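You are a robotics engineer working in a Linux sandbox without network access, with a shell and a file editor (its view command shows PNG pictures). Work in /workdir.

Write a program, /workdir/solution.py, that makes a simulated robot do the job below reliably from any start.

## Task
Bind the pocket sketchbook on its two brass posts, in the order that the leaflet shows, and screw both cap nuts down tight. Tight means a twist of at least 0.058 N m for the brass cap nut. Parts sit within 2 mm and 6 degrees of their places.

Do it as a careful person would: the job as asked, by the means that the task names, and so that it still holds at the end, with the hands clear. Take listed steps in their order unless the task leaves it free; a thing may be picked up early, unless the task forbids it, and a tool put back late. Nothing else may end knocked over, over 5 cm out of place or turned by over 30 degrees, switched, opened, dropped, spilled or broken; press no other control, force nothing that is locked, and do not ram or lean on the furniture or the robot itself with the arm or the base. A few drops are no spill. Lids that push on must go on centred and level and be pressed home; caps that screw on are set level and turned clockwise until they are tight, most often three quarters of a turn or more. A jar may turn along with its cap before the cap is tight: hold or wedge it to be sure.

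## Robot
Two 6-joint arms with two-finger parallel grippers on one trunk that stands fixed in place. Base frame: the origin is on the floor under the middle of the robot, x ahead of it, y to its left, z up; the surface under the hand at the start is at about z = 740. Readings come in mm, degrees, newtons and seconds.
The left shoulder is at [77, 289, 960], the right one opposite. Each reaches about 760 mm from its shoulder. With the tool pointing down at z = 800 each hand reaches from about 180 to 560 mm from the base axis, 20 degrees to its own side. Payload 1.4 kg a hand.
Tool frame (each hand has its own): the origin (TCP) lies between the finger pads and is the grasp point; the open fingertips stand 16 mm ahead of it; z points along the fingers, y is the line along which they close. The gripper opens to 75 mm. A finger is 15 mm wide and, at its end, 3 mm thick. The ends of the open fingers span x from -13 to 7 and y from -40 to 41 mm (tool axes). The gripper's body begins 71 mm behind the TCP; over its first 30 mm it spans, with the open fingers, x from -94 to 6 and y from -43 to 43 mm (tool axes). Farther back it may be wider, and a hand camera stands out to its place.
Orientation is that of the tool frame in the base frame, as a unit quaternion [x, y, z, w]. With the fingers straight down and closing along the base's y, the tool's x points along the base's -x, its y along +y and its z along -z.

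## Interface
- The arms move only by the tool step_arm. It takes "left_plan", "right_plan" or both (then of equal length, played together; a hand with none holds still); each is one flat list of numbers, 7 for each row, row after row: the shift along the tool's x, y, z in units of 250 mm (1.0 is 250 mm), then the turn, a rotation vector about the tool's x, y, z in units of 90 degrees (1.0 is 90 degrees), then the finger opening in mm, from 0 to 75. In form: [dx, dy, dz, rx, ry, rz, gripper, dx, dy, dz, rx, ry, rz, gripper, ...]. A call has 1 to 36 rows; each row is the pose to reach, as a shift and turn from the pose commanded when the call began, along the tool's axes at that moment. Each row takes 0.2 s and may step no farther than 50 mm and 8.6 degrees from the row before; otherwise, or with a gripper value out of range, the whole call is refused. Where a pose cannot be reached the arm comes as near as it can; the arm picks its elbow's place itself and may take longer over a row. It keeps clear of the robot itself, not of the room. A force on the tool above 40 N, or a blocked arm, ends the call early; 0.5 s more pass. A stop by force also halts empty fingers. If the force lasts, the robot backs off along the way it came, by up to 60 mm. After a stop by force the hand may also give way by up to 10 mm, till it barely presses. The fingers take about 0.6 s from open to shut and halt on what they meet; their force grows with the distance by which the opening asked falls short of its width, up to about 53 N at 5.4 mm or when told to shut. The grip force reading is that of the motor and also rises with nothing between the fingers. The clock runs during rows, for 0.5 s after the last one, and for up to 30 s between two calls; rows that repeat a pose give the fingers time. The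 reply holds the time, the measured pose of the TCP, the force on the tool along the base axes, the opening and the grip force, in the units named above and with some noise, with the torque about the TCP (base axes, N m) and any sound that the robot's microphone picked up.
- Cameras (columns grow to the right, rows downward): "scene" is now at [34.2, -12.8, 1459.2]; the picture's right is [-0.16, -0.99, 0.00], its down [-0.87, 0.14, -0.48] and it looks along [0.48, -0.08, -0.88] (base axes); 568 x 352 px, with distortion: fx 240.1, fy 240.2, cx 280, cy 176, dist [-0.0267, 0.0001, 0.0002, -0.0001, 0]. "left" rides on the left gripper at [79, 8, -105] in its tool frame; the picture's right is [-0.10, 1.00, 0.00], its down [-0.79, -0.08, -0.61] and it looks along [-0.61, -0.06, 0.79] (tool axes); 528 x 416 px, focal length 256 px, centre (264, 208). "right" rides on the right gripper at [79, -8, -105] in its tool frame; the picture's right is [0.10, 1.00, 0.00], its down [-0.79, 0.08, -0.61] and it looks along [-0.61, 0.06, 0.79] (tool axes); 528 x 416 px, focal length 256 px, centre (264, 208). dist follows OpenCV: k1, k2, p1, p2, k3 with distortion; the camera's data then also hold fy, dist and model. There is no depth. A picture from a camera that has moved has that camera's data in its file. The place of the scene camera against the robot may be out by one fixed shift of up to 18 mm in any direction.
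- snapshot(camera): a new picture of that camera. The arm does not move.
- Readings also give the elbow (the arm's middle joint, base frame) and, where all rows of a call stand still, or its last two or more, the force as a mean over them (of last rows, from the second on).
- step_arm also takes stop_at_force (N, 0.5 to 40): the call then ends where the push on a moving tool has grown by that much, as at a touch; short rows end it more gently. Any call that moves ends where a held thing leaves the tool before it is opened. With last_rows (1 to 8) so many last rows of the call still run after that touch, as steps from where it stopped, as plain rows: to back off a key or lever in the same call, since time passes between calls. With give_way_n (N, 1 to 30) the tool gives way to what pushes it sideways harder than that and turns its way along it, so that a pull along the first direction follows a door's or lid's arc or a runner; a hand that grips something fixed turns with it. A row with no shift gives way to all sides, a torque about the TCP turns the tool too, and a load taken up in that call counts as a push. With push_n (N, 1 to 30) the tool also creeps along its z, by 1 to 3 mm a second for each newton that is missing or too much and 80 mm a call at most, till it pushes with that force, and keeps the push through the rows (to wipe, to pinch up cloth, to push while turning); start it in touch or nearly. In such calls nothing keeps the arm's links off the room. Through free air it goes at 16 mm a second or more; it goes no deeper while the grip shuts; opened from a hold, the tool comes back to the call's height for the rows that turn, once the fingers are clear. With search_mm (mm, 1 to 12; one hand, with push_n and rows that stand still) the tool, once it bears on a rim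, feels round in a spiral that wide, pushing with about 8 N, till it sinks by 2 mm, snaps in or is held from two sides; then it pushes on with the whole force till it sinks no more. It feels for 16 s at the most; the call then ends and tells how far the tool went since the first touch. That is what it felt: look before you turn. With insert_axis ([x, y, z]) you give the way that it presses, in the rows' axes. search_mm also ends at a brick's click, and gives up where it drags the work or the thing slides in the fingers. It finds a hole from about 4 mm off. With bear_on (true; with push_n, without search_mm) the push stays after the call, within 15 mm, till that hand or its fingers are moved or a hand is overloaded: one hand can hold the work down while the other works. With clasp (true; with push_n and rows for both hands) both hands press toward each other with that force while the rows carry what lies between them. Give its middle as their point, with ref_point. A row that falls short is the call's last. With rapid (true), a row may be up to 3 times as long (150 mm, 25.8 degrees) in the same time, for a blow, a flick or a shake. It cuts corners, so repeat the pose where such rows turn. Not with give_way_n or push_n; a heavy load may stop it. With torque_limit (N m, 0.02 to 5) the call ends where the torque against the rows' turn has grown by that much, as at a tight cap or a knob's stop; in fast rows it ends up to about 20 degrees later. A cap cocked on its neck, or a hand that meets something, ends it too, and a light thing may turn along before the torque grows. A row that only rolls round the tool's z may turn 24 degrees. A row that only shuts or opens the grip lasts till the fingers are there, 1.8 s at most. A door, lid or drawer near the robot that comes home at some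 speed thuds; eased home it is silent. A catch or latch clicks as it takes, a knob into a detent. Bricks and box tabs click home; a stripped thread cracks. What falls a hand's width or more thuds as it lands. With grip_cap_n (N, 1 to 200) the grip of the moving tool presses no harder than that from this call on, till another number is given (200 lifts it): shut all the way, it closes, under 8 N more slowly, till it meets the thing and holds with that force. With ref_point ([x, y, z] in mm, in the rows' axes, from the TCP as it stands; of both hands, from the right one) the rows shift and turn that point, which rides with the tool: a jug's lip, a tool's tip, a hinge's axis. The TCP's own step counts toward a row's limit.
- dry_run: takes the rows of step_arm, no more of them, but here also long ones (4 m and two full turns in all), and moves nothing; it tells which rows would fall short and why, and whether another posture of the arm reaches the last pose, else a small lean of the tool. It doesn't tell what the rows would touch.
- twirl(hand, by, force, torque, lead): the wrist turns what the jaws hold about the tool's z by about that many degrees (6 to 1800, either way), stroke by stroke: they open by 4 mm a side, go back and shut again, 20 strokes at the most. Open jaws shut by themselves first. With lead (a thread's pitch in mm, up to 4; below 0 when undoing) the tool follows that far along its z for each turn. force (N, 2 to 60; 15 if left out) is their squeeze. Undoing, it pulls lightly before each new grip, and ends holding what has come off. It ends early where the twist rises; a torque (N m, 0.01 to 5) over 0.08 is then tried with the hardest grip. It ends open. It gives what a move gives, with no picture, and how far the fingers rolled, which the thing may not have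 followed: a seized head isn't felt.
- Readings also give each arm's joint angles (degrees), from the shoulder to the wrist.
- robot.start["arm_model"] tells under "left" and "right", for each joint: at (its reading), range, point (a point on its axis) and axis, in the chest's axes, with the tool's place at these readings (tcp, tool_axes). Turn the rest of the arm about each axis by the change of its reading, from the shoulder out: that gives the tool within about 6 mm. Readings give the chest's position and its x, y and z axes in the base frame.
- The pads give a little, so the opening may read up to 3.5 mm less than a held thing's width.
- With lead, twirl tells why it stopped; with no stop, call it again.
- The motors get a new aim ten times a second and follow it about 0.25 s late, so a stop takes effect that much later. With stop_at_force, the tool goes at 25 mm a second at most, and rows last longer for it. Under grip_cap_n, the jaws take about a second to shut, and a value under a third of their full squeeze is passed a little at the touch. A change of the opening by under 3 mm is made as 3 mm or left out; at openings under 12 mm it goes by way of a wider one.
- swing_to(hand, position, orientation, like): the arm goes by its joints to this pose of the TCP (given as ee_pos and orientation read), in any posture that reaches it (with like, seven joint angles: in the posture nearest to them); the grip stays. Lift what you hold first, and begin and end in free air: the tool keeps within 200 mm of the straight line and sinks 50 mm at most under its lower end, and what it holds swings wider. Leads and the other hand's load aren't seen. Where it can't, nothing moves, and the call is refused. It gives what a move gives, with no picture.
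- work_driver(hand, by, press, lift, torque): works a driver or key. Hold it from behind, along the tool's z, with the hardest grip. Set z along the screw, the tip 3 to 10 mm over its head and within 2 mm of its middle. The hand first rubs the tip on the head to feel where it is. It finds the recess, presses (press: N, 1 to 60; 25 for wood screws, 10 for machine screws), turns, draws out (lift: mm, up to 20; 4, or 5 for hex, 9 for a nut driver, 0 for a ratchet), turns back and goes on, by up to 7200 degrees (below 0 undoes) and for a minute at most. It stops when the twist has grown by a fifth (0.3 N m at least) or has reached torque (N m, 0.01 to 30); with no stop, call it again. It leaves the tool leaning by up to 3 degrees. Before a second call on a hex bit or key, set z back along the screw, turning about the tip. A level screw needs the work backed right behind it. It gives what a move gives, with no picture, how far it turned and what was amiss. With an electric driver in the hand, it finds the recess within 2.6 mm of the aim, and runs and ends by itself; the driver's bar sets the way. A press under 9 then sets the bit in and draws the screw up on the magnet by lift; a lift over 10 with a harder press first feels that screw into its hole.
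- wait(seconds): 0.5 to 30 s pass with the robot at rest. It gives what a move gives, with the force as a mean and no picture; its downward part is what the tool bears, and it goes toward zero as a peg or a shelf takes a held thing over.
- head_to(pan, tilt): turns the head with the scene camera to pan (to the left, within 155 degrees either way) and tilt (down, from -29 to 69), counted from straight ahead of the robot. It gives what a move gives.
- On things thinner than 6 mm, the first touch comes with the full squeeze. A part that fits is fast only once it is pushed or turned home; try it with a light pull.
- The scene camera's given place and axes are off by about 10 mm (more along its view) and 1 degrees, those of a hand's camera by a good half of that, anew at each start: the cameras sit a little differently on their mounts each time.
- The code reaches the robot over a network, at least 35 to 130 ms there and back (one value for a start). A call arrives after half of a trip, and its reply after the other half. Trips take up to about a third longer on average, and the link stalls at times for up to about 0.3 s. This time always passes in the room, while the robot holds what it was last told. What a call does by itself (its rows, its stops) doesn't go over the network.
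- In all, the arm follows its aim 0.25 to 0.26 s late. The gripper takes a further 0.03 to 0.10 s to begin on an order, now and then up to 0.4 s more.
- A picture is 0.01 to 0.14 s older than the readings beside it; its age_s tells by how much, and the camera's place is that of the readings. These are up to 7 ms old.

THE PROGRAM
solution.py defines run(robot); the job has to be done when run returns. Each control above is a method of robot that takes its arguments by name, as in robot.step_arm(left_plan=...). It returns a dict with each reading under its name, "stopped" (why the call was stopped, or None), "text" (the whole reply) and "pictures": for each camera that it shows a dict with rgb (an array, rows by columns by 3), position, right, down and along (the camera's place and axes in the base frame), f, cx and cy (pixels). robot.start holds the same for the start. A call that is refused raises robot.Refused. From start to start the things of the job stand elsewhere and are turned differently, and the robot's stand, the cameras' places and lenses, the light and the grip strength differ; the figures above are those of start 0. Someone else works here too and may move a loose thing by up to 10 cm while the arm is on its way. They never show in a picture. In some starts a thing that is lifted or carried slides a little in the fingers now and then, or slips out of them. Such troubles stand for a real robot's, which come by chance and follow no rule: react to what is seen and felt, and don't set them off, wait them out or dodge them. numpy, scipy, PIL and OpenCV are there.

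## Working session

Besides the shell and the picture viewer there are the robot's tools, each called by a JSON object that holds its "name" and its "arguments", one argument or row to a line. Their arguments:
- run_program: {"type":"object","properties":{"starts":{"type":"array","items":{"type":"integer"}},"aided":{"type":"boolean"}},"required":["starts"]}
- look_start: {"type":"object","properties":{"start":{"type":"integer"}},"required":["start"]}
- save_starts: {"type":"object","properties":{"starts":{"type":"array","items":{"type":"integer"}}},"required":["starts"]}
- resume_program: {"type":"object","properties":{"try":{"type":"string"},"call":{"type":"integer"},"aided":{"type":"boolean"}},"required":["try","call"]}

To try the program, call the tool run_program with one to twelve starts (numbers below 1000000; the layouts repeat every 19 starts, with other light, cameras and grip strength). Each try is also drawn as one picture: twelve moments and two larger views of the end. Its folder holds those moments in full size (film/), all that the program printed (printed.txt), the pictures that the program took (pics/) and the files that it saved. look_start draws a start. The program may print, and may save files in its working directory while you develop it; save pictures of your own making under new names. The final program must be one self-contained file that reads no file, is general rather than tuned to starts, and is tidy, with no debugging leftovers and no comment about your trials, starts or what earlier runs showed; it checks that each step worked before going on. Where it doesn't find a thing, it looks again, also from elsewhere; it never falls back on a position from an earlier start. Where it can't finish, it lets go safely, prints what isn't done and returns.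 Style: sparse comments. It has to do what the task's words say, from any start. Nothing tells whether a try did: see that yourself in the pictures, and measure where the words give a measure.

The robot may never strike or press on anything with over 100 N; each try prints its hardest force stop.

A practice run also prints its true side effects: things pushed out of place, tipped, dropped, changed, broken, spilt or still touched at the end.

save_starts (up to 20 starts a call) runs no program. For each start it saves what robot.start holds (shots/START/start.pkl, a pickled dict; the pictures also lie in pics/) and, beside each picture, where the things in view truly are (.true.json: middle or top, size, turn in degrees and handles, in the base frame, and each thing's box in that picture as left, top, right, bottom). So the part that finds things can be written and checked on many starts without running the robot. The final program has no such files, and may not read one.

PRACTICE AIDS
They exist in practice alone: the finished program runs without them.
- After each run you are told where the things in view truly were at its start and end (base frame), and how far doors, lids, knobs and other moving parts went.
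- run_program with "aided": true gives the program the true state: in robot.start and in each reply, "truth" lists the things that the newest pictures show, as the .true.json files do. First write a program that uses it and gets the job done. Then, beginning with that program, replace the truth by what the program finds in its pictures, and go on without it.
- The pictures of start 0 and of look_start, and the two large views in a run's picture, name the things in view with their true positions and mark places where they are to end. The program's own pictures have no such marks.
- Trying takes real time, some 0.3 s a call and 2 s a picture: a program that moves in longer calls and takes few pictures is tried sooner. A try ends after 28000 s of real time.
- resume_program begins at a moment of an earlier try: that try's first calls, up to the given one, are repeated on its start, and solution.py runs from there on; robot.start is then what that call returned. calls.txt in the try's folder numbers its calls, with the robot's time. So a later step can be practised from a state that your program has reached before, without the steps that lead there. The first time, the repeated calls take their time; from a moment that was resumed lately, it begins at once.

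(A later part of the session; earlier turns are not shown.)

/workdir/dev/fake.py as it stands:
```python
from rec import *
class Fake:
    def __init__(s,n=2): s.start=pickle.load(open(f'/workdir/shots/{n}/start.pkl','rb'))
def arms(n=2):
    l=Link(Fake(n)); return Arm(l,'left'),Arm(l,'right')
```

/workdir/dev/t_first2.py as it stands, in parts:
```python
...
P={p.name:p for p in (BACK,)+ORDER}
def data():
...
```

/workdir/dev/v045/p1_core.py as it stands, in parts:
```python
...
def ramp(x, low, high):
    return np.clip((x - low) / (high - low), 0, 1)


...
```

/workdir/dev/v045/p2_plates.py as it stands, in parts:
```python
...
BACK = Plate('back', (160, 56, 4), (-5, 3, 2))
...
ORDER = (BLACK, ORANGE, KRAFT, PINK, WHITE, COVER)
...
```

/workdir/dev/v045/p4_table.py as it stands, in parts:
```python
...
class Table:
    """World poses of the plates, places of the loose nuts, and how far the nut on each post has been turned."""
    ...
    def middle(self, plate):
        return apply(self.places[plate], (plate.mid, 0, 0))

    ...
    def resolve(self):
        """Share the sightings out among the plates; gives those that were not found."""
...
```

```bash
cd /workdir; cat dev/p2_plates.py
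```

```text
from p1_core import *  # dev
# ---------------------------------------------------------------- the flat parts
# A plate's frame: origin on its top face between the holes, x along it away from them, z up.

TABLE, BOARD, RIBS = 740., 746., 755.
POST_TOP, POST_Y, POST_R, HOLE_R, HOLE_IN = 785., 17., 2.5, 3., 11.


class Plate:
    def __init__(self, name, size, tint, tab=None):
        self.name, (self.length, self.width, self.thick) = name, size
        self.tint = np.array(tint, np.float32)
        self.end = self.length - HOLE_IN
        self.mid = self.length / 2 - HOLE_IN
        w, r = self.width / 2, 3.
        rows = [line((-HOLE_IN, r - w, 0), (-HOLE_IN, w - r, 0), (-1, 0, 0), 1.5)]
        for s in (-1, 1):
            rows.append(line((r - HOLE_IN, s * w, 0), (12, s * w, 0), (0, s, 0), 1))
            rows.append(line((12, s * w, 0), (self.end - r, s * w, 0), (0, s, 0), 3))
            rows.append(arc((r - HOLE_IN, s * (w - r), 0), r, s * np.array([110, 135, 160])))
        far = line((self.end, r - w, 0), (self.end, w - r, 0), (1, 0, 0), 2)
        if tab:
            far[:, 0] += HOLE_IN * (far[:, 1] * tab > 2)
            far = far[abs(far[:, 1] * tab - 2) > 2]
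        self.outline = np.vstack(rows + [far])
        self.holes = np.vstack([arc((0, s * POST_Y, 0), HOLE_R, np.arange(0, 360, 24), -1) for s in (-1, 1)])
        self.model = self.outline if name == 'back' else np.vstack([self.outline, self.holes])
        self.box = np.array([(x, y, z) for x in (-HOLE_IN, self.end + HOLE_IN * bool(tab))
                             for y in (-w, w) for z in (0, -self.thick)])
        self.face = np.array([(x, y, 0) for x in np.linspace(8, self.end - 8, 16) for y in np.linspace(-19, 19, 6)])

    def reversed(self, M):
        return M @ flat(2 * self.mid, 0, 0, 180)


BACK = Plate('back', (160, 56, 4), (-5, 3, 2))
BLACK = Plate('black page block', (157, 54, 8), (-1.5, -1.5, -1.5))
ORANGE = Plate('orange divider', (157, 54, 3), (3, 0, -3), tab=1)
KRAFT = Plate('kraft page block', (157, 54, 8), (6, 0, -6))
PINK = Plate('pink divider', (157, 54, 3), (5, -9, 4), tab=-1)
WHITE = Plate('white page block', (157, 54, 8), (1, 1.5, 2.5))
COVER = Plate('painted cover', (160, 56, 4), (-5, 5, 0))
ORDER = (BLACK, ORANGE, KRAFT, PINK, WHITE, COVER)


def hsv(rgb):
    out = cv2.cvtColor(np.asarray(rgb, np.float32).reshape(-1, 1, 3) / 255, cv2.COLOR_RGB2HSV)
    return np.moveaxis(out.reshape(np.shape(rgb)), -1, 0)


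def looks_like(plate, view, M):
    """0 to 1: how well the colours at this camera-frame pose suit the plate."""
    uv = view.pixels(apply(M, plate.face))
    rgb = view.sample(view.rgb, uv)[view.sees(uv)]
    if len(rgb) < 20:
        return 0.
    h, s, v = hsv(rgb)

    def hue(centre, width):
        return ramp(abs(wrap(h - centre)), width + 8, width)

    if plate in (BACK, COVER):
        green = np.mean(hue(175, 60) * ramp(s, .1, .2))
        spread = np.percentile(abs(wrap(h - np.median(h))), 70)
        return ramp(green, .25, .55) * (ramp(spread, 12, 6) if plate is BACK else ramp(spread, 6, 12))
    if plate is BLACK:
        return np.mean(ramp(s * v, .12, .06) * ramp(v, .6, .45))
    if plate is WHITE:
        return np.mean(ramp(s, .4, .15) * ramp(v, .25, .5))
    if plate is PINK:
        return np.mean(hue(335, 30) * ramp(s, .05, .2))
    warm = np.mean(hue(34, 16) * ramp(s, .15, .25))
    strong = np.median(s + .5 * np.maximum(v - .9, 0))
    orange = .5 + .5 * np.tanh((strong - .56) / .2)
    return warm * ramp(strong, .22, .34) * (.3 + .7 * (orange if plate is ORANGE else 1 - orange))


def rectangles(view, tint, size, centre, radius, crowded, step=2.5, count=6):
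    """Level rectangles with more of this tint than their surroundings (in a crowd, more or less):
    (score, pose of the middle)."""
    image = np.dstack([blur(view.log @ tint, .7), 1 - view.hidden.astype(np.float32)])
    K = np.array([[view.f, 0, view.centre[0]], [0, view.f, view.centre[1]], [0, 0, 1]])
    a, b = (int(round(v / 2 / step)) for v in size)
    r = int(radius / step)
    n = r + a + 8
    d = max(2, int(round(4.5 / step)))

    def part(image, x, y):
        return image[n - r + y:n + r + 1 + y, n - r + x:n + r + 1 + x]

    found = []
    for yaw in range(0, 180, 4):
        grid = flat(*centre, yaw) @ shift(-n * step, -n * step)
        H = K @ (inv(view.pose) @ grid)[:3, [0, 1, 3]] * [step, step, 1]
        top = cv2.warpPerspective(image, H, (2 * n + 1,) * 2, flags=cv2.INTER_LINEAR | cv2.WARP_INVERSE_MAP)
        top[..., 1] = top[..., 1] > .99
        top[..., 0] *= top[..., 1]
        along, across = cv2.blur(top, (a - 2, 2)), cv2.blur(top, (2, 2 * b - 4))
        sides = [(along, x, s * (b - d), x, s * (b + d)) for x in (-a // 2, a // 2) for s in (-1, 1)]
        sides += [(across, s * (a - d - 1), 0, s * (a + d + 1), 0) for s in (-1, 1)]
        total, weight, worst = 0, 0, 1
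        for strip, x0, y0, x1, y1 in sides:
            inner, outer = part(strip, x0, y0), part(strip, x1, y1)
            seen = np.minimum(inner[..., 1], outer[..., 1]) > .3
            step_up = np.tanh(inner[..., 0] / (inner[..., 1] + 1e-6) - outer[..., 0] / (outer[..., 1] + 1e-6))
            step_up = abs(step_up) if crowded else step_up
            total, weight = total + step_up * seen, weight + seen
            worst = np.minimum(worst, np.where(seen, step_up, .5))
        score = blur((.6 * total / (weight + .5) + .4 * worst).astype(np.float32) * (weight > 3), 1.2)
        for _ in range(count):
            _, best, _, (x, y) = cv2.minMaxLoc(score)
            found.append((best, flat(*centre, yaw) @ shift((x - r) * step, (y - r) * step)))
            cv2.circle(score, (x, y), b, -1, -1)
    kept = []
    for score, M in sorted(found, key=lambda item: -item[0]):
        if score > .1 and all(norm(M[:2, 3] - other[:2, 3]) > size[1] / 2 for _, other in kept):
            kept.append((score, M))
    return kept[:count]


def candidates(view, plate, centre, radius, crowded=False):
    """Likely level poses of a plate, best first; which end has the holes is left open."""
    out = []
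    for score, M in rectangles(view, plate.tint, (plate.length, plate.width), centre, radius, crowded):
        M = M @ shift(-plate.mid)
        out.append((score * looks_like(plate, view, inv(view.pose) @ M), M))
    return sorted((c for c in out if c[0] > .1), key=lambda c: -c[0])


def posts(height, sides=(-1, 1)):
    """Outline of the posts over a face that lies this far under their tips."""
    def model(M):
        eye, rows = inv(M)[:3, 3], [np.zeros((0, 9))]
        for s in sides:
            foot = np.array([0, s * POST_Y, 0])
            away = np.degrees(np.arctan2(foot[1] - eye[1], -eye[0]))
            rim = foot + (height - 1.2) * UP
            rows.append(arc(rim, POST_R - .2, away + np.arange(-80, 81, 20)))
            for side in (-90, 90):
                out = rot((0, 0, away + side))[:, 0]
                rows.append(line(foot + POST_R * out + 2 * UP, rim + POST_R * out, out, 2))
        rows = np.vstack(rows)
        rows[:, 6:] *= -1
        return rows
    return model


def hide_posts(view, M, height, mask):
    for s in (-1, 1):
        ring = arc((0, s * POST_Y, 0), POST_R, np.arange(0, 360, 45))[:, :3]
        view.cover(mask, apply(M, np.vstack([ring, ring + height * UP])), 2)
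    return mask


def end_marks(view, plate, M):
    """How much of the holes (or posts) shows at the origin's end; nan where that end is out of sight."""
    if plate is BACK:
        found = view.fit(M, posts(POST_TOP - TABLE - BACK.thick), 3, (.5, .5, .5, 1.5, 1.5, .3), plain=3)[1]
    else:
        found = view.fit(M, plate.holes, 2.5, (.5, .5, .1, .1, .1, .3), plain=3)[1]
    return share(found) if np.isfinite(found).mean() > .4 else np.nan


def settle(view, plate, guess, radius=10, leaning=False):
    """Fit a plate near a world pose, either way round: (quality, camera-frame pose, evidence for its way round)."""
    M = inv(view.pose) @ guess @ shift(plate.mid)
    tilts = [(a, b) for a in (-12, 0, 12) for b in (-7, 0, 7)] if leaning else [(0, 0)]
    poses = [M @ shift(z=z) @ turn(a, b, c) @ shift(-plate.mid)
             for z in (-10, 0, 10) for c in (-2.5, 0, 2.5) for a, b in tilts]
    M = view.align(poses, plate.outline[plate.outline[:, 0] <= plate.end][::3], radius)
    spread = (10, 10, 10, 6, 6, 5) if leaning else (10, 10, 10, 2, 2, 5)
    x = plate.outline[:, 0]
    weight = np.where(x >= plate.end, 1.5, np.where(x < 12, .5, 1))
    ways = []
    for start in (M, plate.reversed(M)):
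        N = view.fit(start, plate.outline, 5, spread)[0]
        N, found = view.fit(N, plate.model, 3, spread, prior=start)
        found = found[:len(x)]
        seen = np.isfinite(found)
        quality = np.sum(found[seen] * weight[seen]) / max(weight[seen].sum(), .6 * weight.sum())
        ways.append((quality * min(1, 2.5 * looks_like(plate, view, N)), N, end_marks(view, plate, N)))
    marks = np.nan_to_num([w[2] for w in ways], nan=.35) + [w[0] for w in ways]
    quality, N, _ = ways[int(marks[1] > marks[0] + .05)]
    return quality, N, np.ptp(marks)


def spot(view, plate, centre, radius, leaning, crowded=False):
    """Search a picture for a plate; gives a list of what settle gives, the likeliest first."""
    found = [settle(view, plate, M, 6, leaning) for _, M in candidates(view, plate, centre, radius, crowded)[:2]]
    return sorted((f for f in found if f[0] > .6), key=lambda f: -f[0] - looks_like(plate, view, f[1]))


# ---------------------------------------------------------------- the nuts
# A nut's frame: origin in its middle, z toward its closed end.

NUT_R, NUT_END, NUT_HALF, NUT_WALL = 7.5, 6.2, 6., 4.7
NUT_START, PITCH = 10.8, .8
NUT_SHAPE = np.vstack([arc(s * z * UP, r, np.arange(0, 360, 10))[:, :3]
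                       for r, z in ((NUT_END, NUT_HALF), (NUT_R, NUT_WALL)) for s in (-1, 1)])
AXES = np.array([rot((0, 0, a)) @ rot((0, t, 0)) @ UP for t in range(0, 91, 6)
                 for a in np.linspace(0, 360, 1 + int(60 * np.sin(np.radians(t))), endpoint=False)])


def nut_extent(across, along):
    """How far a nut reaches from its middle in a direction with these parts across and along its axis."""
    return np.maximum(NUT_R * across + NUT_WALL * along, NUT_END * across + NUT_HALF * along)


def nut_outline(M):
    """The nut's silhouette as a camera at this relative pose sees it."""
    X = apply(M, NUT_SHAPE)
    V = NUT_SHAPE[cv2.convexHull((1000 * X[:, :2] / X[:, 2:]).astype(np.float32), returnPoints=False).ravel()]
    V = np.vstack([V, V[:1]])
    ray = unit(inv(M)[:3, 3])
    run = np.r_[0, np.cumsum(norm(np.cross(np.diff(V, axis=0), ray)))]
    at = np.linspace(0, run[-1], 48, endpoint=False)
    P, Q, R = (np.c_[[np.interp(at + d, run, V[:, k], period=run[-1]) for k in range(3)]].T for d in (0, -.3, .3))
    return np.c_[P, unit(R - Q), unit(np.outer(P @ ray, ray) - P)]


NUT = SimpleNamespace(name='nut', width=2 * NUT_R, thick=NUT_HALF, box=NUT_SHAPE)


def yellowness(view):
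    return np.log(blur(view.rgb, .6) + 10) @ np.float32([.7, 1.3, -2])


def brass_spots(view):
    """Round spots of a nut's size that are yellower than all around them: (strength, world point)."""
    log, yellow = np.log(blur(view.rgb, .6) + 10), yellowness(view)
    painted = ramp(log[..., 1] - log[..., 0] + np.maximum(log[..., 2] - log[..., 1], 0), .2, .35)
    spots = []
    for r in (3, 4, 5, 7, 9, 12, 16):
        disc, wide, wider = (round_kernel(k * r) for k in (1, 1.5, 2))
        filled = cv2.morphologyEx(yellow, cv2.MORPH_CLOSE, disc)
        top = np.tanh(2 * cv2.morphologyEx(filled, cv2.MORPH_TOPHAT, wide))
        ring = wider - np.pad(wide, (len(wider) - len(wide)) // 2)
        score = cv2.filter2D(top, -1, disc / disc.sum()) - cv2.filter2D(1.5 * top + painted, -1, ring / ring.sum())
        for v, u in np.argwhere((score > .4) & (score == cv2.dilate(score, wide)) & (view.hidden == 0)):
            X = view.on_level((u, v), BOARD + 3)
            if .75 < NUT_R * view.f / apply(inv(view.pose), X)[2] / r < 1.4:
                spots.append((score[v, u], X))
    kept = []
    for score, X in sorted(spots, key=lambda item: -item[0]):
        if all(norm(X - other) > 12 for _, other in kept):
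            kept.append((score, X))
    return kept


class Sighting:
    """A loose nut near a world point, in one picture: its middle, and the misfit of each of the AXES."""

    def __init__(self, view, X):
        self.view, self.ray = view, unit(X - view.pose[:3, 3])
        across = unit(np.cross(self.ray, view.pose[:3, 0]))
        spokes = np.array([rot(a * self.ray) @ across for a in np.arange(0, 360, 7.5)])
        radii, yellow = np.arange(2, 15, .15), yellowness(view)
        for spread in (8, 8, 4, 3, 3):
            uv = view.project(X + radii[:, None] * spokes[:, None])
            fall = -blur(np.gradient(view.sample(yellow, uv, cv2.INTER_CUBIC), axis=1), 3, .5)
            fall = np.maximum(fall, 0) * np.exp(-((radii - 8.1) / spread) ** 2) + 1e-9
            rgb = blur(view.sample(view.rgb, uv, cv2.INTER_CUBIC), 1.5, .5)
            r = radii[(fall * norm(np.gradient(rgb, axis=1)) ** (spread < 8)).argmax(1)]
            weight = np.minimum(fall.max(1) / np.median(fall.max(1)), 1) * view.sees(uv[:, radii < 10]).all(1)
            weight, odd, d = weight * np.roll(weight, 24), (r - np.roll(r, 24)) / 2, np.zeros(3)
            for _ in range(5):
                w = weight / (1 + ((odd - spokes @ d) / .5) ** 2)
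                d = np.linalg.lstsq(spokes * w[:, None], odd * w, rcond=1e-3)[0]
            X = X + d
        self.X, self.ray = X, unit(X - view.pose[:3, 3])
        along = abs(AXES @ spokes.T)
        support = nut_extent(np.sqrt(1 - along ** 2), along)
        miss = r - spokes @ d - (support[:, None] / np.maximum(spokes @ spokes.T, 1e-3)).min(2)
        size = np.median(miss, 1)
        outline = (np.log1p(((miss - size[:, None]) / .2) ** 2) @ weight + 9) / (weight.sum() + 1) + (size / .8) ** 2
        rim, normal = self.end_face(AXES, NUT_END, np.arange(-70, 71, 10))
        inner, outer = (view.sample(view.log, view.project(rim + k * normal), cv2.INTER_CUBIC) for k in (-.5, .5))
        contrast = np.sqrt(norm(inner - outer)).mean(1) + 1e-9
        self.misfit = outline + 2 * (1 - contrast / contrast.max())

    def end_face(self, axes, radius, angles):
        """For each axis, points of a circle on the end that shows, and the circle's normals in the picture."""
        facing = axes * np.where(axes @ self.ray > 0, -1, 1)[:, None]
        side = unit(np.cross(facing, self.ray))
        a = np.radians(angles)[:, None]
        out = np.cos(a) * np.cross(facing, side)[:, None] + np.sin(a) * side[:, None]
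        normals = unit(np.cross(np.cross(facing[:, None], out), self.ray))
        return self.X + NUT_HALF * facing[:, None] + radius * out, normals

    def closed_end(self, axis):
        """Evidence that the axis points to the closed end: the open one shows a dark bore."""
        bore, ring = (np.median(self.view.sample(self.view.rgb.sum(2), self.view.project(
            self.end_face(axis[None], radius, np.arange(0, 360, 30))[0]))) for radius in (1, 4.5))
        LOG('  end', axis @ self.ray, bore / ring)  # dev
        return -np.sign(axis @ self.ray) * ramp(abs(axis @ self.ray), .25, .6) * np.clip(bore / ring - .8, -.2, .2)
```

```bash
cd /workdir/dev; cat > t_first3.py <<'EOF'
from t_first2 import *
D=list(data())
def trial(S,wf,drop=(),upto=None):
    T=Table(); T.seen=[]
    for s in S:
        if s['view'] in drop or (upto is not None and s['view']>=upto): continue
        T.seen.append(SimpleNamespace(plate=P[s['name']],pose=s['pose'],weight=wf(s),way=s['way'],arm=None,middle=s['middle']))
    return T,T.resolve()
def judge(T,missing,tr):
    bad=[]
    for p in (BACK,)+ORDER:
        if p in missing or p.name not in tr: continue
        d=(T.middle(p)-tr[p.name])[:2]
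        if not(abs(d[0])<55 and abs(d[1])<40): bad.append(p.name[:5])
    return bad
def hole(nan,lo=.2,a=.5,b=.85):
    return lambda s: s['weight']*(1 if s['name']=='back' else lo+(1-lo)*ramp(np.nan_to_num(s['marks'],nan=nan),a,b))
W={'now':lambda s:s['weight'],'hole.6':hole(.6),'hole.7':hole(.7),'hole.6lo.4':hole(.6,.4),'hole.65lo.3':hole(.65,.3)}
if __name__=='__main__':
  for lab,wf in W.items():
    for mode in ('all','loo','two'):
        nb=nm=nt=0; ex=[]
        for n,S,tr in D:
            V=sorted({s['view'] for s in S if s['view']<8})
            drops={'all':[()],'loo':[(v,) for v in V],'two':[(u,v) for u in V for v in V if u<v]}[mode]
            for dr in drops:
                T,m=trial(S,wf,dr,8); b=judge(T,m,tr); nt+=1; nb+=bool(b) and not m; nm+=bool(m)
                if b and not m: ex.append((n,dr,b))
        print(lab,mode,'trials',nt,'wrong&accepted',nb,'missing',nm,ex[:6])
EOF
time python3 t_first3.py
```

```text
now all trials 75 wrong&accepted 4 missing 0 [(46, (), ['black', 'white']), (82, (), ['black']), (92, (), ['black']), (107, (), ['kraft'])]
now loo trials 597 wrong&accepted 33 missing 34 [(6, (1,), ['kraft']), (7, (6,), ['black']), (7, (7,), ['black']), (12, (0,), ['kraft']), (12, (6,), ['black']), (20, (6,), ['black'])]
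now two trials 2079 wrong&accepted 121 missing 300 [(2, (6, 7), ['black']), (3, (0, 1), ['kraft']), (6, (1, 3), ['kraft']), (6, (1, 4), ['kraft']), (6, (1, 5), ['kraft']), (6, (1, 6), ['kraft'])]
hole.6 all trials 75 wrong&accepted 3 missing 3 [(46, (), ['black', 'white']), (89, (), ['orang', 'kraft']), (92, (), ['black'])]
hole.6 loo trials 597 wrong&accepted 17 missing 65 [(46, (0,), ['black', 'white']), (46, (2,), ['black', 'white']), (46, (3,), ['black', 'kraft', 'white']), (46, (4,), ['black', 'white']), (46, (5,), ['black', 'white']), (46, (7,), ['black', 'white'])]
hole.6 two trials 2079 wrong&accepted 44 missing 444 [(3, (0, 1), ['kraft']), (7, (6, 7), ['black']), (46, (0, 2), ['black', 'white']), (46, (0, 3), ['black', 'white']), (46, (0, 4), ['black', 'white']), (46, (0, 5), ['black', 'white'])]
hole.7 all trials 75 wrong&accepted 3 missing 3 [(46, (), ['black', 'white']), (89, (), ['orang', 'kraft']), (92, (), ['black'])]
hole.7 loo trials 597 wrong&accepted 17 missing 64 [(46, (0,), ['black', 'white']), (46, (2,), ['black', 'white']), (46, (3,), ['black', 'kraft', 'white']), (46, (4,), ['black', 'white']), (46, (5,), ['black', 'white']), (46, (7,), ['black', 'white'])]
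hole.7 two trials 2079 wrong&accepted 45 missing 438 [(3, (0, 1), ['kraft']), (7, (6, 7), ['black']), (46, (0, 2), ['black', 'white']), (46, (0, 3), ['black', 'white']), (46, (0, 4), ['black', 'white']), (46, (0, 5), ['black', 'white'])]
hole.6lo.4 all trials 75 wrong&accepted 3 missing 0 [(46, (), ['black', 'white']), (92, (), ['black']), (107, (), ['kraft'])]
hole.6lo.4 loo trials 597 wrong&accepted 21 missing 37 [(6, (1,), ['kraft']), (12, (6,), ['black']), (31, (0,), ['kraft']), (31, (1,), ['kraft', 'paint']), (38, (6,), ['black']), (46, (0,), ['black', 'white'])]
hole.6lo.4 two trials 2079 wrong&accepted 68 missing 333 [(3, (0, 1), ['kraft']), (6, (1, 3), ['kraft']), (6, (1, 4), ['kraft']), (6, (1, 5), ['kraft']), (6, (1, 6), ['kraft']), (6, (1, 7), ['kraft'])]
hole.65lo.3 all trials 75 wrong&accepted 3 missing 0 [(46, (), ['black', 'white']), (92, (), ['black']), (107, (), ['kraft'])]
hole.65lo.3 loo trials 597 wrong&accepted 21 missing 39 [(12, (6,), ['black']), (31, (0,), ['kraft']), (31, (1,), ['kraft', 'paint']), (38, (6,), ['black']), (46, (0,), ['black', 'white']), (46, (2,), ['black', 'white'])]
hole.65lo.3 two trials 2079 wrong&accepted 66 missing 351 [(3, (0, 1), ['kraft']), (7, (6, 7), ['black']), (12, (0, 6), ['black']), (12, (2, 6), ['black']), (12, (3, 6), ['black']), (12, (4, 6), ['black'])]
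real	0m49.944s
user	0m50.002s
sys	0m0.056s
```

```bash
cd /workdir; cat dev/p3_arm.py
```

```text
from p2_plates import *  # dev
# ---------------------------------------------------------------- an arm with its camera

DOWN, CARRY = turn(y=180), 828.
FRICTION = np.array([.17, .34, .24, .22, .2, .17])
MOST = np.array([180, 180, 180, 100.5, 85, 180])
SWING = np.array([.9, 1.2, -1, 1.2, .7, .7])
# Corners of a finger's outline in the tool frame, y counted outward from its pad.
FINGER = np.array([(5.6, .1, 16), (6.5, 2.6, 16), (6.7, 7.45, -11.5), (7, 21.2, -45),
                   (-6.8, -.1, 14.1), (-49.6, 2, -36)])
FINGER_ROOT = np.array([(7, 0, -62), (7, 27, -62), (-70, 0, -62)])
BODY = np.array([(x, y, z) for x in (8, -94) for y in (-75, 75) for z in (-56, -75)], float)

# The hand's camera, palm and wrist, which have to stay clear of the robot's stand.
HAND = np.array([(85, 0, -110), (-44, 0, -47), (-44, 0, -200)], float)
NUDGES = sorted(((d, a) for d in range(-80, 81, 10) for a in range(0, 31, 5)), key=lambda n: abs(n[0]) + 3 * n[1])


class Trouble(Exception):
    """A step did not work out."""


def finger_outline(opening):
    rows = []
    for s in (-1, 1):
        V = (FINGER + (0, opening / 2, 0)) * (1, s, 1)
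        for a, b, out, step in ((0, 1, (1, 0, 1), .8), (1, 2, (0, s, 0), 2.8), (2, 3, (0, s, 0), 3),
                                (0, 4, (0, -s, 0), 3), (4, 5, (0, -s, 0), 4)):
            rows.append(line(V[a], V[b], out, step))
    return np.vstack(rows)


def hand_pose(x, y, z, yaw=0, lean=0):
    """Tool pose with the fingers down, leaning away from the camera's side."""
    return flat(x, y, z, yaw) @ turn(y=-lean) @ DOWN


class Link:
    """The robot and its latest readings."""

    def __init__(self, robot):
        self.robot, self.now = robot, robot.start

    def call(self, name, **args):
        reply = getattr(self.robot, name)(**args)
        if 'left_ee_pos' in reply:
            self.now = reply
        return reply

    def openings(self):
        return np.array([self.now['left_opening'], self.now['right_opening']])


class Arm:
    def __init__(self, link, side):
        self.link, self.side, self.sign = link, side, 1 if side == 'left' else -1
        start = link.robot.start
        model = start['arm_model'][side]
        chest = frame(np.array(start['chest axes']).T, start['chest position'])
        base, shoulder, _, elbow, pitch, sway, roll = apply(chest, model['point'])
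        tool = chest @ frame(np.array(model['tool_axes']).T, model['tcp'])
        wrist = roll + tool[:3, 2] * ((sway - roll) @ tool[:3, 2])
        self.base, self.offset = np.r_[base[:2], shoulder[2]], norm((shoulder - base)[:2])
        self.links = norm(elbow - shoulder), norm(pitch - elbow), norm(wrist - pitch)
        self.wrist = apply(inv(tool), wrist)
        self.slack, self.trail, self.strokes = np.zeros(6), -.7 * np.sign(SWING) * FRICTION, 0
        self.lack = np.zeros(6)
        self.grip = min(75., self.read('opening'))
        self.mount = inv(self.reading()) @ View(start['pictures'][side]).given
        self.eye = self.mount
        self.aim, self.halt, self.load, self.held = self.reading(), None, None, None
        self.samples, self.gains, self.weights, self.skew = [], None, None, np.zeros(3)
        self.refused = []
        self.calibrated = self.holding_down = False

    def read(self, name):
        return self.link.now[f'{self.side}_{name}']

    def holds(self):
        return self.load is not None and abs(self.read('opening') - self.load.width) < 4.5

    def presses(self):
        return self.read('wrist_force')[2] > 5

    def reading(self):
        return frame(Rotation.from_quat(self.read('orientation')).as_matrix(), self.read('ee_pos'))

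    # Joints: azimuth, upper arm's rise, elbow bend, wrist bend, wrist sway, roll.
    def joints(self, M):
        a, b, c = self.links
        w = apply(M, self.wrist) - self.base
        azimuth = np.degrees(np.arctan2(w[1], w[0]))
        R = rot((0, 0, -azimuth)) @ M[:3, :3] @ DOWN[:3, :3]
        lean, sway, roll = -np.arctan2(R[0, 2], R[2, 2]), -np.arcsin(R[1, 2]), np.arctan2(R[1, 0], R[1, 1])
        r, z = np.hypot(w[0], w[1]) - self.offset - c * np.sin(lean), w[2] + c * np.cos(lean)
        bend = np.arccos(np.clip((r * r + z * z - a * a - b * b) / (2 * a * b), -1, 1))
        rise = np.arctan2(z, r) + np.arctan2(b * np.sin(bend), a + b * np.cos(bend))
        return np.r_[azimuth, np.degrees([rise, bend, rise - bend - lean + np.pi / 2, sway, roll])]

    def forward(self, q):
        angles = np.radians([q[1], q[1] - q[2], q[1] - q[2] - q[3]])
        w = (self.offset + np.cos(angles) @ self.links, 0, np.sin(angles) @ self.links)
        lean = q[1] - q[2] - q[3] + 90
        return (flat(*self.base, q[0]) @ shift(*w) @ turn(y=-lean) @ turn(x=q[4]) @ turn(z=q[5]) @ DOWN
                @ shift(*-self.wrist))

    def room(self, M):
        """About the degrees left to the nearest joint limit, or to the robot's own stand."""
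        q = self.needed(M, 1)
        camera, palm, wrist = apply(self.forward(q), HAND)
        clear = min(palm[0] - 238, wrist[0] - 205, max(camera[0] - 186, camera[2] - 860),
                    norm((camera - self.base)[:2]) - 80)
        return min(1.3 * (q[2] - 27), 152 - q[2], 100 - q[3], 75 - abs(q[4]), 116 - abs(q[5]), clear / 1.5,
                   *(norm(q - other) - 12 for other in self.refused))

    def access(self, M):
        return min(self.room(M), self.room(M @ shift(z=-30)))

    def reachable(self, M):
        """This pose, or the nearest one that the arm can take."""
        out = unit((M[:3, 3] - self.base) * (1, 1, 0))
        near = (frame(rot(a * np.cross(out, UP)) @ M[:3, :3], M[:3, 3] + d * out) for d, a in NUDGES)
        return next((N for N in near if self.room(N) > 0), M)

    def azimuth(self, X):
        return np.degrees(np.arctan2(X[1] - self.base[1], X[0] - self.base[0]))

    # The true tool is tilted and lies higher or lower than read; level things in the pictures tell by how much.
    def error_basis(self, q):
        M = self.forward(q)
        columns = []
        for j in range(1, 5):
            N = self.forward(q + np.eye(6)[j])
            columns.append(np.r_[rotvec(N @ inv(M))[:2], N[2, 3] - M[2, 3]])
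        stretch = (norm(M[:2, 3] - self.base[:2]) - 400) / 200
        columns = [k * c for k, c in zip((.8, .8, 2, 2), columns)] + [.5 * stretch * c for c in columns[:3]]
        columns += [.7 * np.r_[M[:2, k], 0] for k in (0, 1)] + [(.3, 0, 0), (0, .3, 0), (0, 0, 3)]
        return np.array(columns).T

    def local_spread(self, q):
        """Covariance of the error at these joint angles with that of each sample, beyond the shared causes."""
        gaps = norm((np.array([s[0] for s in self.samples]) - q) / (40, 20, 30, 25, 15, 40))
        return np.kron(np.exp(-gaps), np.diag([.4, .4, 1.2]) ** 2)

    def learn(self, q, tilt, height, noise):
        """Take in a measured error of the corrected pose at these joint angles."""
        sample = (q, self.error_basis(q), self.error(q) + np.r_[tilt, height], np.array([.25, .25, .8]) * noise)
        self.samples = [s for s in self.samples if norm(s[0] - q) > 5][-39:] + [sample]
        angles, bases, errors, noises = zip(*self.samples)
        B = np.vstack(bases)
        K = B @ B.T + np.vstack([self.local_spread(a) for a in angles]) + np.diag(np.concatenate(noises) ** 2)
        self.gains = np.linalg.solve(K, np.concatenate(errors))
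        self.weights = B.T @ self.gains

    def error(self, q):
        return self.error_basis(q) @ self.weights + self.local_spread(q) @ self.gains if self.samples else np.zeros(3)

    def corrected(self, M):
        e = self.error(self.joints(M))
        return frame(rot((e[0], e[1], 0)) @ M[:3, :3], M[:3, 3] + e[2] * UP + self.skew)

    def needed(self, M, rounds=3):
        """The joint readings at which the true tool has this pose."""
        q = self.joints(shift(*-self.skew) @ M)
        for _ in range(rounds):
            e = -self.error(q)
            q = self.joints(frame(rot((e[0], e[1], 0)) @ M[:3, :3], M[:3, 3] + e[2] * UP - self.skew))
        return q

    def pose(self):
        return self.corrected(self.reading())

    def look(self):
        view = View(self.link.call('snapshot', camera=self.side)['pictures'][self.side])
        view.tool = frame(view.given[:3, :3] @ self.mount[:3, :3].T, self.read('ee_pos'))
        view.pose = self.corrected(view.tool) @ self.eye
        for s in (-1, 1):
            V = (np.vstack([FINGER, FINGER_ROOT]) + (0, self.read('opening') / 2, 0)) * (1, s, 1)
            for part in (V[[0, 1, 2, 4, 5]], V[2:]):
                view.cover(view.hidden, apply(inv(self.eye), part), 3)
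        view.cover(view.hidden, apply(inv(self.eye), BODY), 3)
        REC(self, view)  # dev
        return view

    def level_by(self, view, *faces):
        """Correct the true pose by level faces, each a camera-frame pose and a known height."""
        tool = view.pose @ inv(self.eye)
        poses = [(view.pose @ M, height) for M, height in faces]
        normal = unit(np.median([W[:3, 2] for W, _ in poses], 0))
        rise = np.median([height + (tool - W)[:3, 3] @ normal for W, height in poses]) - tool[2, 3]
        tilt = np.degrees(np.cross(normal, UP))[:2]
        LOG('  level', self.side, tilt, rise, 'had', self.error(self.joints(view.tool)))  # dev
        self.learn(self.joints(view.tool), tilt, rise, (min(norm(M[:3, 3]) for M, _ in faces) / 150) ** 1.5)
        view.pose = self.corrected(view.tool) @ self.eye

    def calibrate(self, view):
        """Find the camera's true place on the hand from the outline of the open fingers; gives a new picture."""
        view.hidden[:] = 0
        model, nominal = finger_outline(self.read('opening')), inv(self.mount)
        M = view.align([shift(z=z) @ nominal for z in range(-21, 22, 3)], model, 34, darker=True)
        M, found = view.fit(M, model, 5, (6, 6, 6, .4, .4, .4), prior=nominal)
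        LOG('calibrate', self.side, share(found), twist(M @ self.mount))  # dev
        if share(found) > .86:
            self.eye, self.calibrated = inv(M), True
        return self.look()

    def step(self, poses, **options):
        """Command these poses, a row each; tells whether all were run."""
        self.halt, alarms = None, 0
        while poses and not self.halt:
            count = len(poses) if len(poses) <= 30 else 24
            plan, openings = [], self.link.openings()
            for M in poses[:count]:
                d = twist(inv(self.aim) @ M)
                plan += [*d[:3] / 250, *d[3:] / 90, self.grip]
            reply = self.link.call('step_arm', **{f'{self.side}_plan': [float(v) for v in plan]}, **options)
            self.halt = reply['stopped'] or next((v for k, v in reply.items() if 'out of reach' in k), None)
            self.aim = self.reading() if self.halt else poses[count - 1]
            if self.halt: LOG('  HALT', self.halt, openings, self.link.openings())  # dev
            # One layer of a clamped stack may lose touch with a pad while the grip still holds.
            if 'left the tool' in str(self.halt) and abs(self.link.openings() - openings).max() < 2 and alarms < 6:
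                self.halt, alarms = None, alarms + 1
                count = np.argmin([norm(twist(inv(self.aim) @ M)) for M in poses[:count]])
            poses = poses[count:]
        self.slack = np.clip(self.joints(self.aim) - self.joints(self.reading()), -2.2 * FRICTION, 2.2 * FRICTION)
        return not self.halt

    def run(self, poses, **options):
        if not self.step(poses, **options):
            raise Trouble(f'the {self.side} arm was stopped: {self.halt}')

    def move(self, goal, speed=30., **options):
        """Move the true tool to a pose, leading each joint by its friction; speed is in mm a row."""
        q0, q1 = self.joints(self.reading()), self.needed(goal)
        lead = np.where(abs(q1 - q0) > .04, np.sign(q1 - q0) * FRICTION, self.slack)
        qa, qb = q0 + self.slack, q1 + lead
        way = [self.forward(q) for q in np.linspace(qa, qb, 5)]
        A, B, steps = way[0], way[-1], [inv(M) @ N for M, N in zip(way, way[1:])]
        n = int(4 * max(max(norm(M[:3, 3]) / speed, norm(rotvec(M)) / 6) for M in steps)) + 1
        marks = np.r_[.3 / n, np.arange(1, n) / n, 1 - np.array([.45, .15, 0, 0]) / n]
        rows = [self.forward(qa + t * (qb - qa)) for t in marks]
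        rows = [shift(z=max(A[2, 3] + t * (B - A)[2, 3] - M[2, 3], 0)) @ M for t, M in zip(marks, rows)]
        self.aim = A
        return self.step([self.forward(np.minimum(self.joints(M), MOST)) for M in rows], **options)

    def go(self, goal, speed=30., within=4.):
        """Move through free air, round the robot's body if that is in the way, and make sure of getting there."""
        way = [goal]
        for _ in range(3):
            for M in way:
                if not self.move(M, speed) and self.link.now['stopped']:
                    raise Trouble(f'the {self.side} arm was stopped: {self.halt}')
            miss = twist(inv(goal) @ self.pose())
            if norm(miss[:3]) + norm(miss[3:]) < within:
                return
            detour = self.halt and min(goal[2, 3], self.pose()[2, 3]) > CARRY - 10
            way = [self.reachable(shift(50, 0, 20) @ M) for M in (self.pose(), goal) if detour] + [goal]
        if norm(miss[:3]) + norm(miss[3:]) > within + 6:
            self.refused.append(self.needed(goal))
            raise Trouble(f'the {self.side} arm does not reach its goal')

    def stroke(self, goal, size=1.):
        """Come down slowly on a pose, each joint always from the same side, and learn how far they trail."""
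        q = self.needed(goal)
        self.strokes = self.strokes * (norm(q - self.joints(self.reading())) < 12)
        start, q = self.joints(self.aim), q + self.trail
        top = q + size * SWING
        n = int(max(abs(top - start).max() / 2.5, 1)) + 1
        rows = [start + (top - start) * k / n for k in range(1, n + 1)]
        rows += [q + t * size * SWING for t in (1, .7, .45, .25, .1, .04, 0, 0)]
        self.run([self.forward(row) for row in rows])
        if not self.presses():
            self.strokes = min(self.strokes + 1, 4)
            self.trail += (np.clip(q - self.joints(self.reading()), -.9, .9) - self.trail) / (self.strokes + .3)

    def plunge(self, start, depth, **options):
        """After a stroke, go on from this pose straight down, a millimetre a row."""
        first = self.forward(self.needed(start) + self.trail)
        return self.step([shift(z=-d) @ first for d in (*np.linspace(1, depth, int(depth)), depth, depth)], **options)

    def follow(self, poses, opening, **options):
        """Set the fingers, then keep the true tool on a path that begins where it is."""
        q = np.array([self.needed(M) for M in poses])
        rows = list(q + self.lack + FRICTION * np.tanh(np.gradient(q, axis=0) / .08))
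        pause = [self.aim] * (opening != self.grip) * (1 if opening else 2)
        self.grip = opening
        self.run(pause + [self.forward(row) for row in rows + rows[-1:]], **options)
        if opening:
            self.lack += .5 * np.clip(q[-1] - self.joints(self.reading()), -.6, .6)

    def fingers(self, opening, force=None):
        self.grip = opening
        self.step([self.aim] * (3 if force else 1), **({'grip_cap_n': force} if force else {}))
        return self.read('opening')
```

```bash
cd /workdir/dev; cat > /tmp/q.py <<'EOF'
import sys; sys.path.insert(0,'/workdir/dev')
from t_first3 import *
for n,S,tr in D:
    if n in (46,82,92,89,107):
        print('==',n,{k[:5]:v[:2].round().tolist() for k,v in tr.items() if k in P})
        for s in S:
            if s['name'][:5] in {46:('black','white'),82:('black',),92:('black',),89:('orang','kraft'),107:('kraft',)}[n]:
                print('  ',s['view'],s['name'][:5],s['middle'].round(),'w %.2f marks %.2f like %.2f dist %d'%(s['weight'],s['marks'],s['like'],s['dist']),str(s['is'])[:5])
EOF
python3 /tmp/q.py; for n in 46 82 92 89; do d=$(ls -d ../runs/0[2-9]*_start$n | tail -1); echo $d; grep -m 14 -E "found|calibrate|skew" $d/log.txt | cut -c1-120; done
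```

```text
== 46 {'back': [524.0, 37.0], 'black': [531.0, -365.0], 'orang': [521.0, 306.0], 'kraft': [519.0, 391.0], 'pink ': [536.0, -280.0], 'white': [534.0, -195.0], 'paint': [514.0, 221.0]}
   1 white [807. 194. 723.] w 0.11 marks 0.77 like 0.78 dist 643 None
   2 white [ 533. -213.  773.] w 0.46 marks 0.92 like 1.00 dist 467 white
   2 white [ 582. -240.  749.] w 0.27 marks 0.72 like 1.00 dist 526 None
   5 white [ 531. -221.  760.] w 0.50 marks 0.23 like 1.00 dist 433 white
   6 black [ 532. -406.  762.] w 0.59 marks 1.00 like 1.00 dist 408 None
   6 white [ 528. -236.  766.] w 0.61 marks 0.97 like 1.00 dist 401 None
   6 white [ 529. -236.  766.] w 0.61 marks 0.97 like 1.00 dist 401 None
   7 white [ 525. -235.  764.] w 0.48 marks 1.00 like 1.00 dist 459 None
== 82 {'back': [530.0, 15.0], 'black': [531.0, -365.0], 'orang': [511.0, 292.0], 'kraft': [506.0, 377.0], 'pink ': [536.0, -280.0], 'white': [534.0, -195.0], 'paint': [506.0, 207.0]}
   0 black [485. 538. 749.] w 0.30 marks 0.37 like 0.99 dist 466 None
   1 black [378. 543. 763.] w 0.54 marks 0.43 like 0.85 dist 377 None
   1 black [453. 539. 771.] w 0.37 marks 0.67 like 1.00 dist 402 None
   4 black [ 483. -312.  771.] w 0.42 marks 0.20 like 1.00 dist 473 pink 
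   5 black [ 472. -327.  786.] w 0.45 marks 0.40 like 1.00 dist 431 None
   6 black [ 519. -384.  767.] w 0.63 marks 0.90 like 1.00 dist 390 black
== 89 {'back': [455.0, -66.0], 'black': [531.0, -365.0], 'orang': [532.0, 301.0], 'kraft': [509.0, 383.0], 'pink ': [536.0, -280.0], 'white': [534.0, -195.0], 'paint': [545.0, 217.0]}
   0 orang [524. 295. 757.] w 0.37 marks 1.00 like 0.61 dist 438 orang
   0 orang [508. 379. 760.] w 0.31 marks 1.00 like 0.48 dist 427 kraft
   0 kraft [500. 377. 761.] w 0.47 marks 0.57 like 0.82 dist 420 kraft
   0 kraft [524. 296. 758.] w 0.36 marks 1.00 like 0.69 dist 437 orang
   1 orang [526. 296. 757.] w 0.47 marks 1.00 like 0.61 dist 383 orang
   1 orang [510. 379. 762.] w 0.42 marks 1.00 like 0.46 dist 375 kraft
   1 kraft [501. 378. 764.] w 0.57 marks 0.63 like 0.84 dist 367 kraft
   1 kraft [526. 296. 758.] w 0.46 marks 1.00 like 0.69 dist 382 orang
   2 orang [525. 302. 758.] w 0.33 marks 1.00 like 0.59 dist 458 orang
   2 kraft [526. 302. 757.] w 0.33 marks 1.00 like 0.70 dist 459 orang
   3 kraft [506. 387. 757.] w 0.21 marks 1.00 like 0.85 dist 536 kraft
   4 kraft [ 265. -350.  781.] w 0.35 marks 0.60 like 0.84 dist 393 None
   7 orang [262. -33. 766.] w 0.20 marks 0.43 like 0.38 dist 422 None
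   7 kraft [261. -33. 768.] w 0.31 marks 0.47 like 0.77 dist 420 None
== 92 {'back': [548.0, -117.0], 'black': [531.0, -465.0], 'orang': [550.0, 184.0], 'kraft': [543.0, 269.0], 'pink ': [536.0, -380.0], 'white': [534.0, -295.0], 'paint': [549.0, 99.0]}
   0 black [426. 406. 753.] w 0.32 marks 0.63 like 0.72 dist 400 None
   1 black [493. 638. 759.] w 0.23 marks 0.53 like 0.88 dist 499 None
   2 black [801. 101. 748.] w 0.11 marks nan like 0.40 dist 643 None
   7 black [ 266. -557.  761.] w 0.33 marks nan like 0.74 dist 381 None
== 107 {'back': [565.0, -42.0], 'black': [581.0, -415.0], 'orang': [563.0, 255.0], 'kraft': [562.0, 340.0], 'pink ': [586.0, -330.0], 'white': [584.0, -245.0], 'paint': [556.0, 170.0]}
   0 kraft [550. 333. 764.] w 0.46 marks 0.53 like 0.88 dist 407 kraft
   0 kraft [554. 248. 758.] w 0.30 marks 1.00 like 0.41 dist 417 orang
   1 kraft [562. 248. 763.] w 0.26 marks 1.00 like 0.40 dist 464 orang
   3 kraft [ 282. -274.  775.] w 0.38 marks nan like 0.81 dist 365 None
   3 kraft [ 283. -301.  775.] w 0.35 marks nan like 0.78 dist 381 None
   6 kraft [ 303. -187.  746.] w 0.47 marks 0.23 like 0.75 dist 356 None
../runs/039_start46
p0 c4 calibrate left 1.0 [ 1.85  3.37 -0.23  0.02  0.    0.18]
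p5 c14 calibrate right 0.97 [10.46  3.14  7.   -0.49 -0.14  0.28]
p6 c15 skew right [ -4.52 -39.93  -0.  ]
p9 c21   found pink divider [ 528. -320.  760.] 0.9
p9 c21   found white page block [ 528. -236.  766.] 0.9
p9 c21   found back [523.  15. 744.] 0.91
p9 c21   found black page block [ 532. -406.  762.] 0.66
p9 c21   found painted cover [507. 200. 756.] 0.88
p9 c21   found orange divider [533. 307. 760.] 0.87
p9 c21   found kraft page block [525. 392. 765.] 0.63
p19 c43   found white page block [ 530. -225.  765.] 1.42
p19 c43   found black page block [ 528. -410.  760.] 1.32
p19 c43   found pink divider [ 527. -325.  755.] 1.44
p19 c43   found orange divider [521. 313. 758.] 1.41
../runs/040_start82
p0 c4 calibrate left 1.0 [ 0.58  1.65 -2.6   0.66 -0.23  0.2 ]
p5 c14 calibrate right 0.98 [ 3.28 -1.8   3.2   0.28 -0.12  0.08]
p7 c17 skew right [-12.13 -22.67   0.  ]
p9 c21   found pink divider [ 523. -301.  759.] 0.9
p9 c21   found white page block [ 525. -217.  767.] 0.9
p9 c21   found back [527.  -1. 746.] 0.93
p9 c21   found painted cover [511. 208. 760.] 0.85
p9 c21   found orange divider [510. 292. 760.] 0.9
p9 c21   found kraft page block [511. 377. 763.] 0.73
p9 c21   found black page block [ 472. -327.  786.] 0.74
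p24 c69   found back [402. -49. 742.] 1.43
p24 c69   found pink divider [ 521. -302.  759.] 1.36
p24 c69   found black page block [ 517. -385.  767.] 0.68
p24 c69   found white page block [ 522. -218.  767.] 1.32
../runs/040_start92
p0 c4 calibrate left 0.96 [-1.63 -2.08 12.4  -0.36  0.01  0.23]
p5 c14 calibrate right 0.97 [-2.44  2.02  0.22 -0.01 -0.45 -0.4 ]
p7 c17 skew right [  2.45 -24.09  -0.  ]
p9 c21   found white page block [ 536. -313.  764.] 0.88
p9 c21   found pink divider [ 537. -398.  759.] 0.82
p9 c21   found back [ 549. -134.  746.] 0.89
p9 c21   found painted cover [551.  85. 761.] 0.64
p9 c21   found kraft page block [549. 267. 765.] 0.75
p9 c21   found orange divider [561. 181. 757.] 0.8
p9 c21   found black page block [ 568. -490.  751.] 0.54
../runs/040_start89
p0 c4 calibrate left 0.96 [-0.31 -2.43 -8.65  0.2   0.11  0.41]
p5 c14 calibrate right 0.99 [-0.92 -1.83  4.86  0.24  0.08  0.21]
p6 c15 skew right [  2.77 -24.84  -0.  ]
p9 c21   found back [454. -63. 745.] 0.95
p9 c21   found white page block [ 532. -219.  768.] 0.79
p9 c21   found pink divider [ 535. -303.  761.] 0.89
p9 c21   found kraft page block [501. 378. 764.] 0.81
p9 c21   found painted cover [544. 213. 758.] 0.86
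p9 c21   found black page block [ 539. -387.  763.] 0.78
p9 c21   found orange divider [526. 296. 757.] 0.8
p19 c43   found back [459. -75. 743.] 1.46
p19 c43   found black page block [ 536. -397.  761.] 1.33
p19 c43   found painted cover [546. 216. 757.] 1.4
p19 c43   found orange divider [527. 298. 758.] 1.38
```

```bash
cd /workdir/dev; cat > t_first4.py <<'EOF'
from t_first2 import *
from multiprocessing import Pool
D=list(data())
def proof(g,a=.5,b=.85,nan=.6): return max(ramp(np.nan_to_num(s.marks,nan=nan),a,b) for s in g)
def near(g,X,box): return (abs(abs(g[0].middle-X)[:2]-(0,85))<box).all()
def l_now(plate,X,groups):
    return 1 if plate is BACK or any(near(g,X,(55,25)) for g in groups) else .4
def mk(lo,box,alone,need,mix=False):
    def l(plate,X,groups):
        if plate is BACK: return 1
        me=next(g for g in groups if g[0].middle is X)
        b=max([proof(g) if need else 1 for g in groups if near(g,X,box)],default=0)
        if mix: return lo+(1-lo)*(proof(me)+b)/2
        return (lo+(1-lo)*proof(me))*(alone+(1-alone)*b)
    return l
V={'now':l_now,'p.2':mk(.2,(55,25),.4,0),'p.3':mk(.3,(55,25),.4,0),'p.3n':mk(.3,(55,25),.4,1),'p.4n':mk(.4,(45,20),.4,1),'p.4n.6':mk(.4,(45,20),.6,1),'mix.1':mk(.1,(45,20),0,1,True),'mix0':mk(0,(45,20),0,1,True)}
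def trial(S,l,drop=(),upto=8):
    T=Table(); T.likelihood=l
    T.seen=[SimpleNamespace(plate=P[s['name']],pose=s['pose'],weight=s['weight'],way=s['way'],arm=None,middle=s['middle'],marks=s['marks']) for s in S if s['view'] not in drop and s['view']<upto]
    return T,T.resolve()
def judge(T,missing,tr):
    return [p.name[:5] for p in (BACK,)+ORDER if p not in missing and not (abs((T.middle(p)-tr[p.name])[:2])<(35,50)).all()]
def go(lab):
    out=[]
    for mode in ('all','loo','two'):
        nb=nm=nt=0; ex=[]; mi=[]
        for n,S,tr in D:
            Vs=sorted({s['view'] for s in S if s['view']<8})
            for dr in {'all':[()],'loo':[(v,) for v in Vs],'two':[(u,v) for u in Vs for v in Vs if u<v]}[mode]:
                T,m=trial(S,V[lab],dr); b=judge(T,m,tr); nt+=1; nb+=bool(b) and not m; nm+=bool(m)
                if b and not m: ex.append((n,dr,b))
                if m: mi.append((n,[p.name[:5] for p in m]))
        out.append(f"{lab} {mode} {nt} wrong {nb} missing {nm} {ex[:5] if mode!='two' else ''} {mi if mode=='all' else ''}")
    return '\n'.join(out)
if __name__=='__main__':
    with Pool(2) as p: print('\n'.join(p.map(go,list(V),1)))
EOF
time python3 t_first4.py; nproc
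```

```text
now all 75 wrong 4 missing 0 [(44, (), ['black']), (82, (), ['black']), (92, (), ['black']), (107, (), ['black', 'kraft'])] []
now loo 597 wrong 36 missing 34 [(6, (1,), ['orang', 'kraft']), (7, (6,), ['black']), (7, (7,), ['black']), (12, (0,), ['kraft']), (12, (6,), ['black'])] 
now two 2079 wrong 131 missing 300  
p.2 all 75 wrong 1 missing 5 [(92, (), ['black'])] [(12, ['black']), (15, ['kraft']), (31, ['paint', 'black']), (50, ['paint', 'kraft', 'black']), (107, ['black'])]
p.2 loo 597 wrong 6 missing 86 [(63, (0,), ['orang', 'kraft']), (63, (1,), ['orang', 'kraft']), (92, (4,), ['black']), (92, (5,), ['black']), (92, (6,), ['black'])] 
p.2 two 2079 wrong 16 missing 541  
p.3 all 75 wrong 1 missing 4 [(92, (), ['black'])] [(12, ['black']), (31, ['paint']), (50, ['paint', 'kraft', 'black']), (107, ['black'])]
p.3 loo 597 wrong 6 missing 77 [(63, (0,), ['orang', 'kraft']), (63, (1,), ['orang', 'kraft']), (92, (4,), ['black']), (92, (5,), ['black']), (92, (6,), ['black'])] 
p.3 two 2079 wrong 17 missing 501  
p.3n all 75 wrong 0 missing 5 [] [(12, ['black']), (31, ['paint']), (50, ['paint', 'kraft', 'black']), (92, ['black']), (107, ['kraft', 'black'])]
p.3n loo 597 wrong 2 missing 81 [(63, (0,), ['orang', 'kraft']), (63, (1,), ['orang', 'kraft'])] 
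p.3n two 2079 wrong 12 missing 515  
p.4n all 75 wrong 0 missing 4 [] [(12, ['black']), (31, ['paint']), (92, ['black']), (107, ['black'])]
p.4n loo 597 wrong 3 missing 69 [(50, (3,), ['back']), (63, (0,), ['orang', 'kraft']), (63, (1,), ['orang', 'kraft'])] 
p.4n two 2079 wrong 15 missing 456  
p.4n.6 all 75 wrong 0 missing 4 [] [(12, ['black']), (31, ['paint']), (92, ['black']), (107, ['black'])]
p.4n.6 loo 597 wrong 4 missing 67 [(50, (3,), ['back']), (63, (0,), ['orang', 'kraft']), (63, (1,), ['orang', 'kraft']), (82, (6,), ['black'])] 
p.4n.6 two 2079 wrong 26 missing 433  
mix.1 all 75 wrong 1 missing 1 [(107, (), ['black'])] [(92, ['black'])]
mix.1 loo 597 wrong 8 missing 49 [(50, (3,), ['back']), (63, (0,), ['orang', 'kraft']), (63, (1,), ['orang', 'kraft']), (107, (1,), ['black']), (107, (2,), ['black'])] 
mix.1 two 2079 wrong 27 missing 385  
mix0 all 75 wrong 1 missing 1 [(107, (), ['black'])] [(92, ['black'])]
mix0 loo 597 wrong 8 missing 51 [(50, (3,), ['back']), (63, (0,), ['orang', 'kraft']), (63, (1,), ['orang', 'kraft']), (107, (1,), ['black']), (107, (2,), ['black'])] 
mix0 two 2079 wrong 27 missing 402  
2
real	1m34.424s
user	2m50.159s
sys	0m0.090s
```

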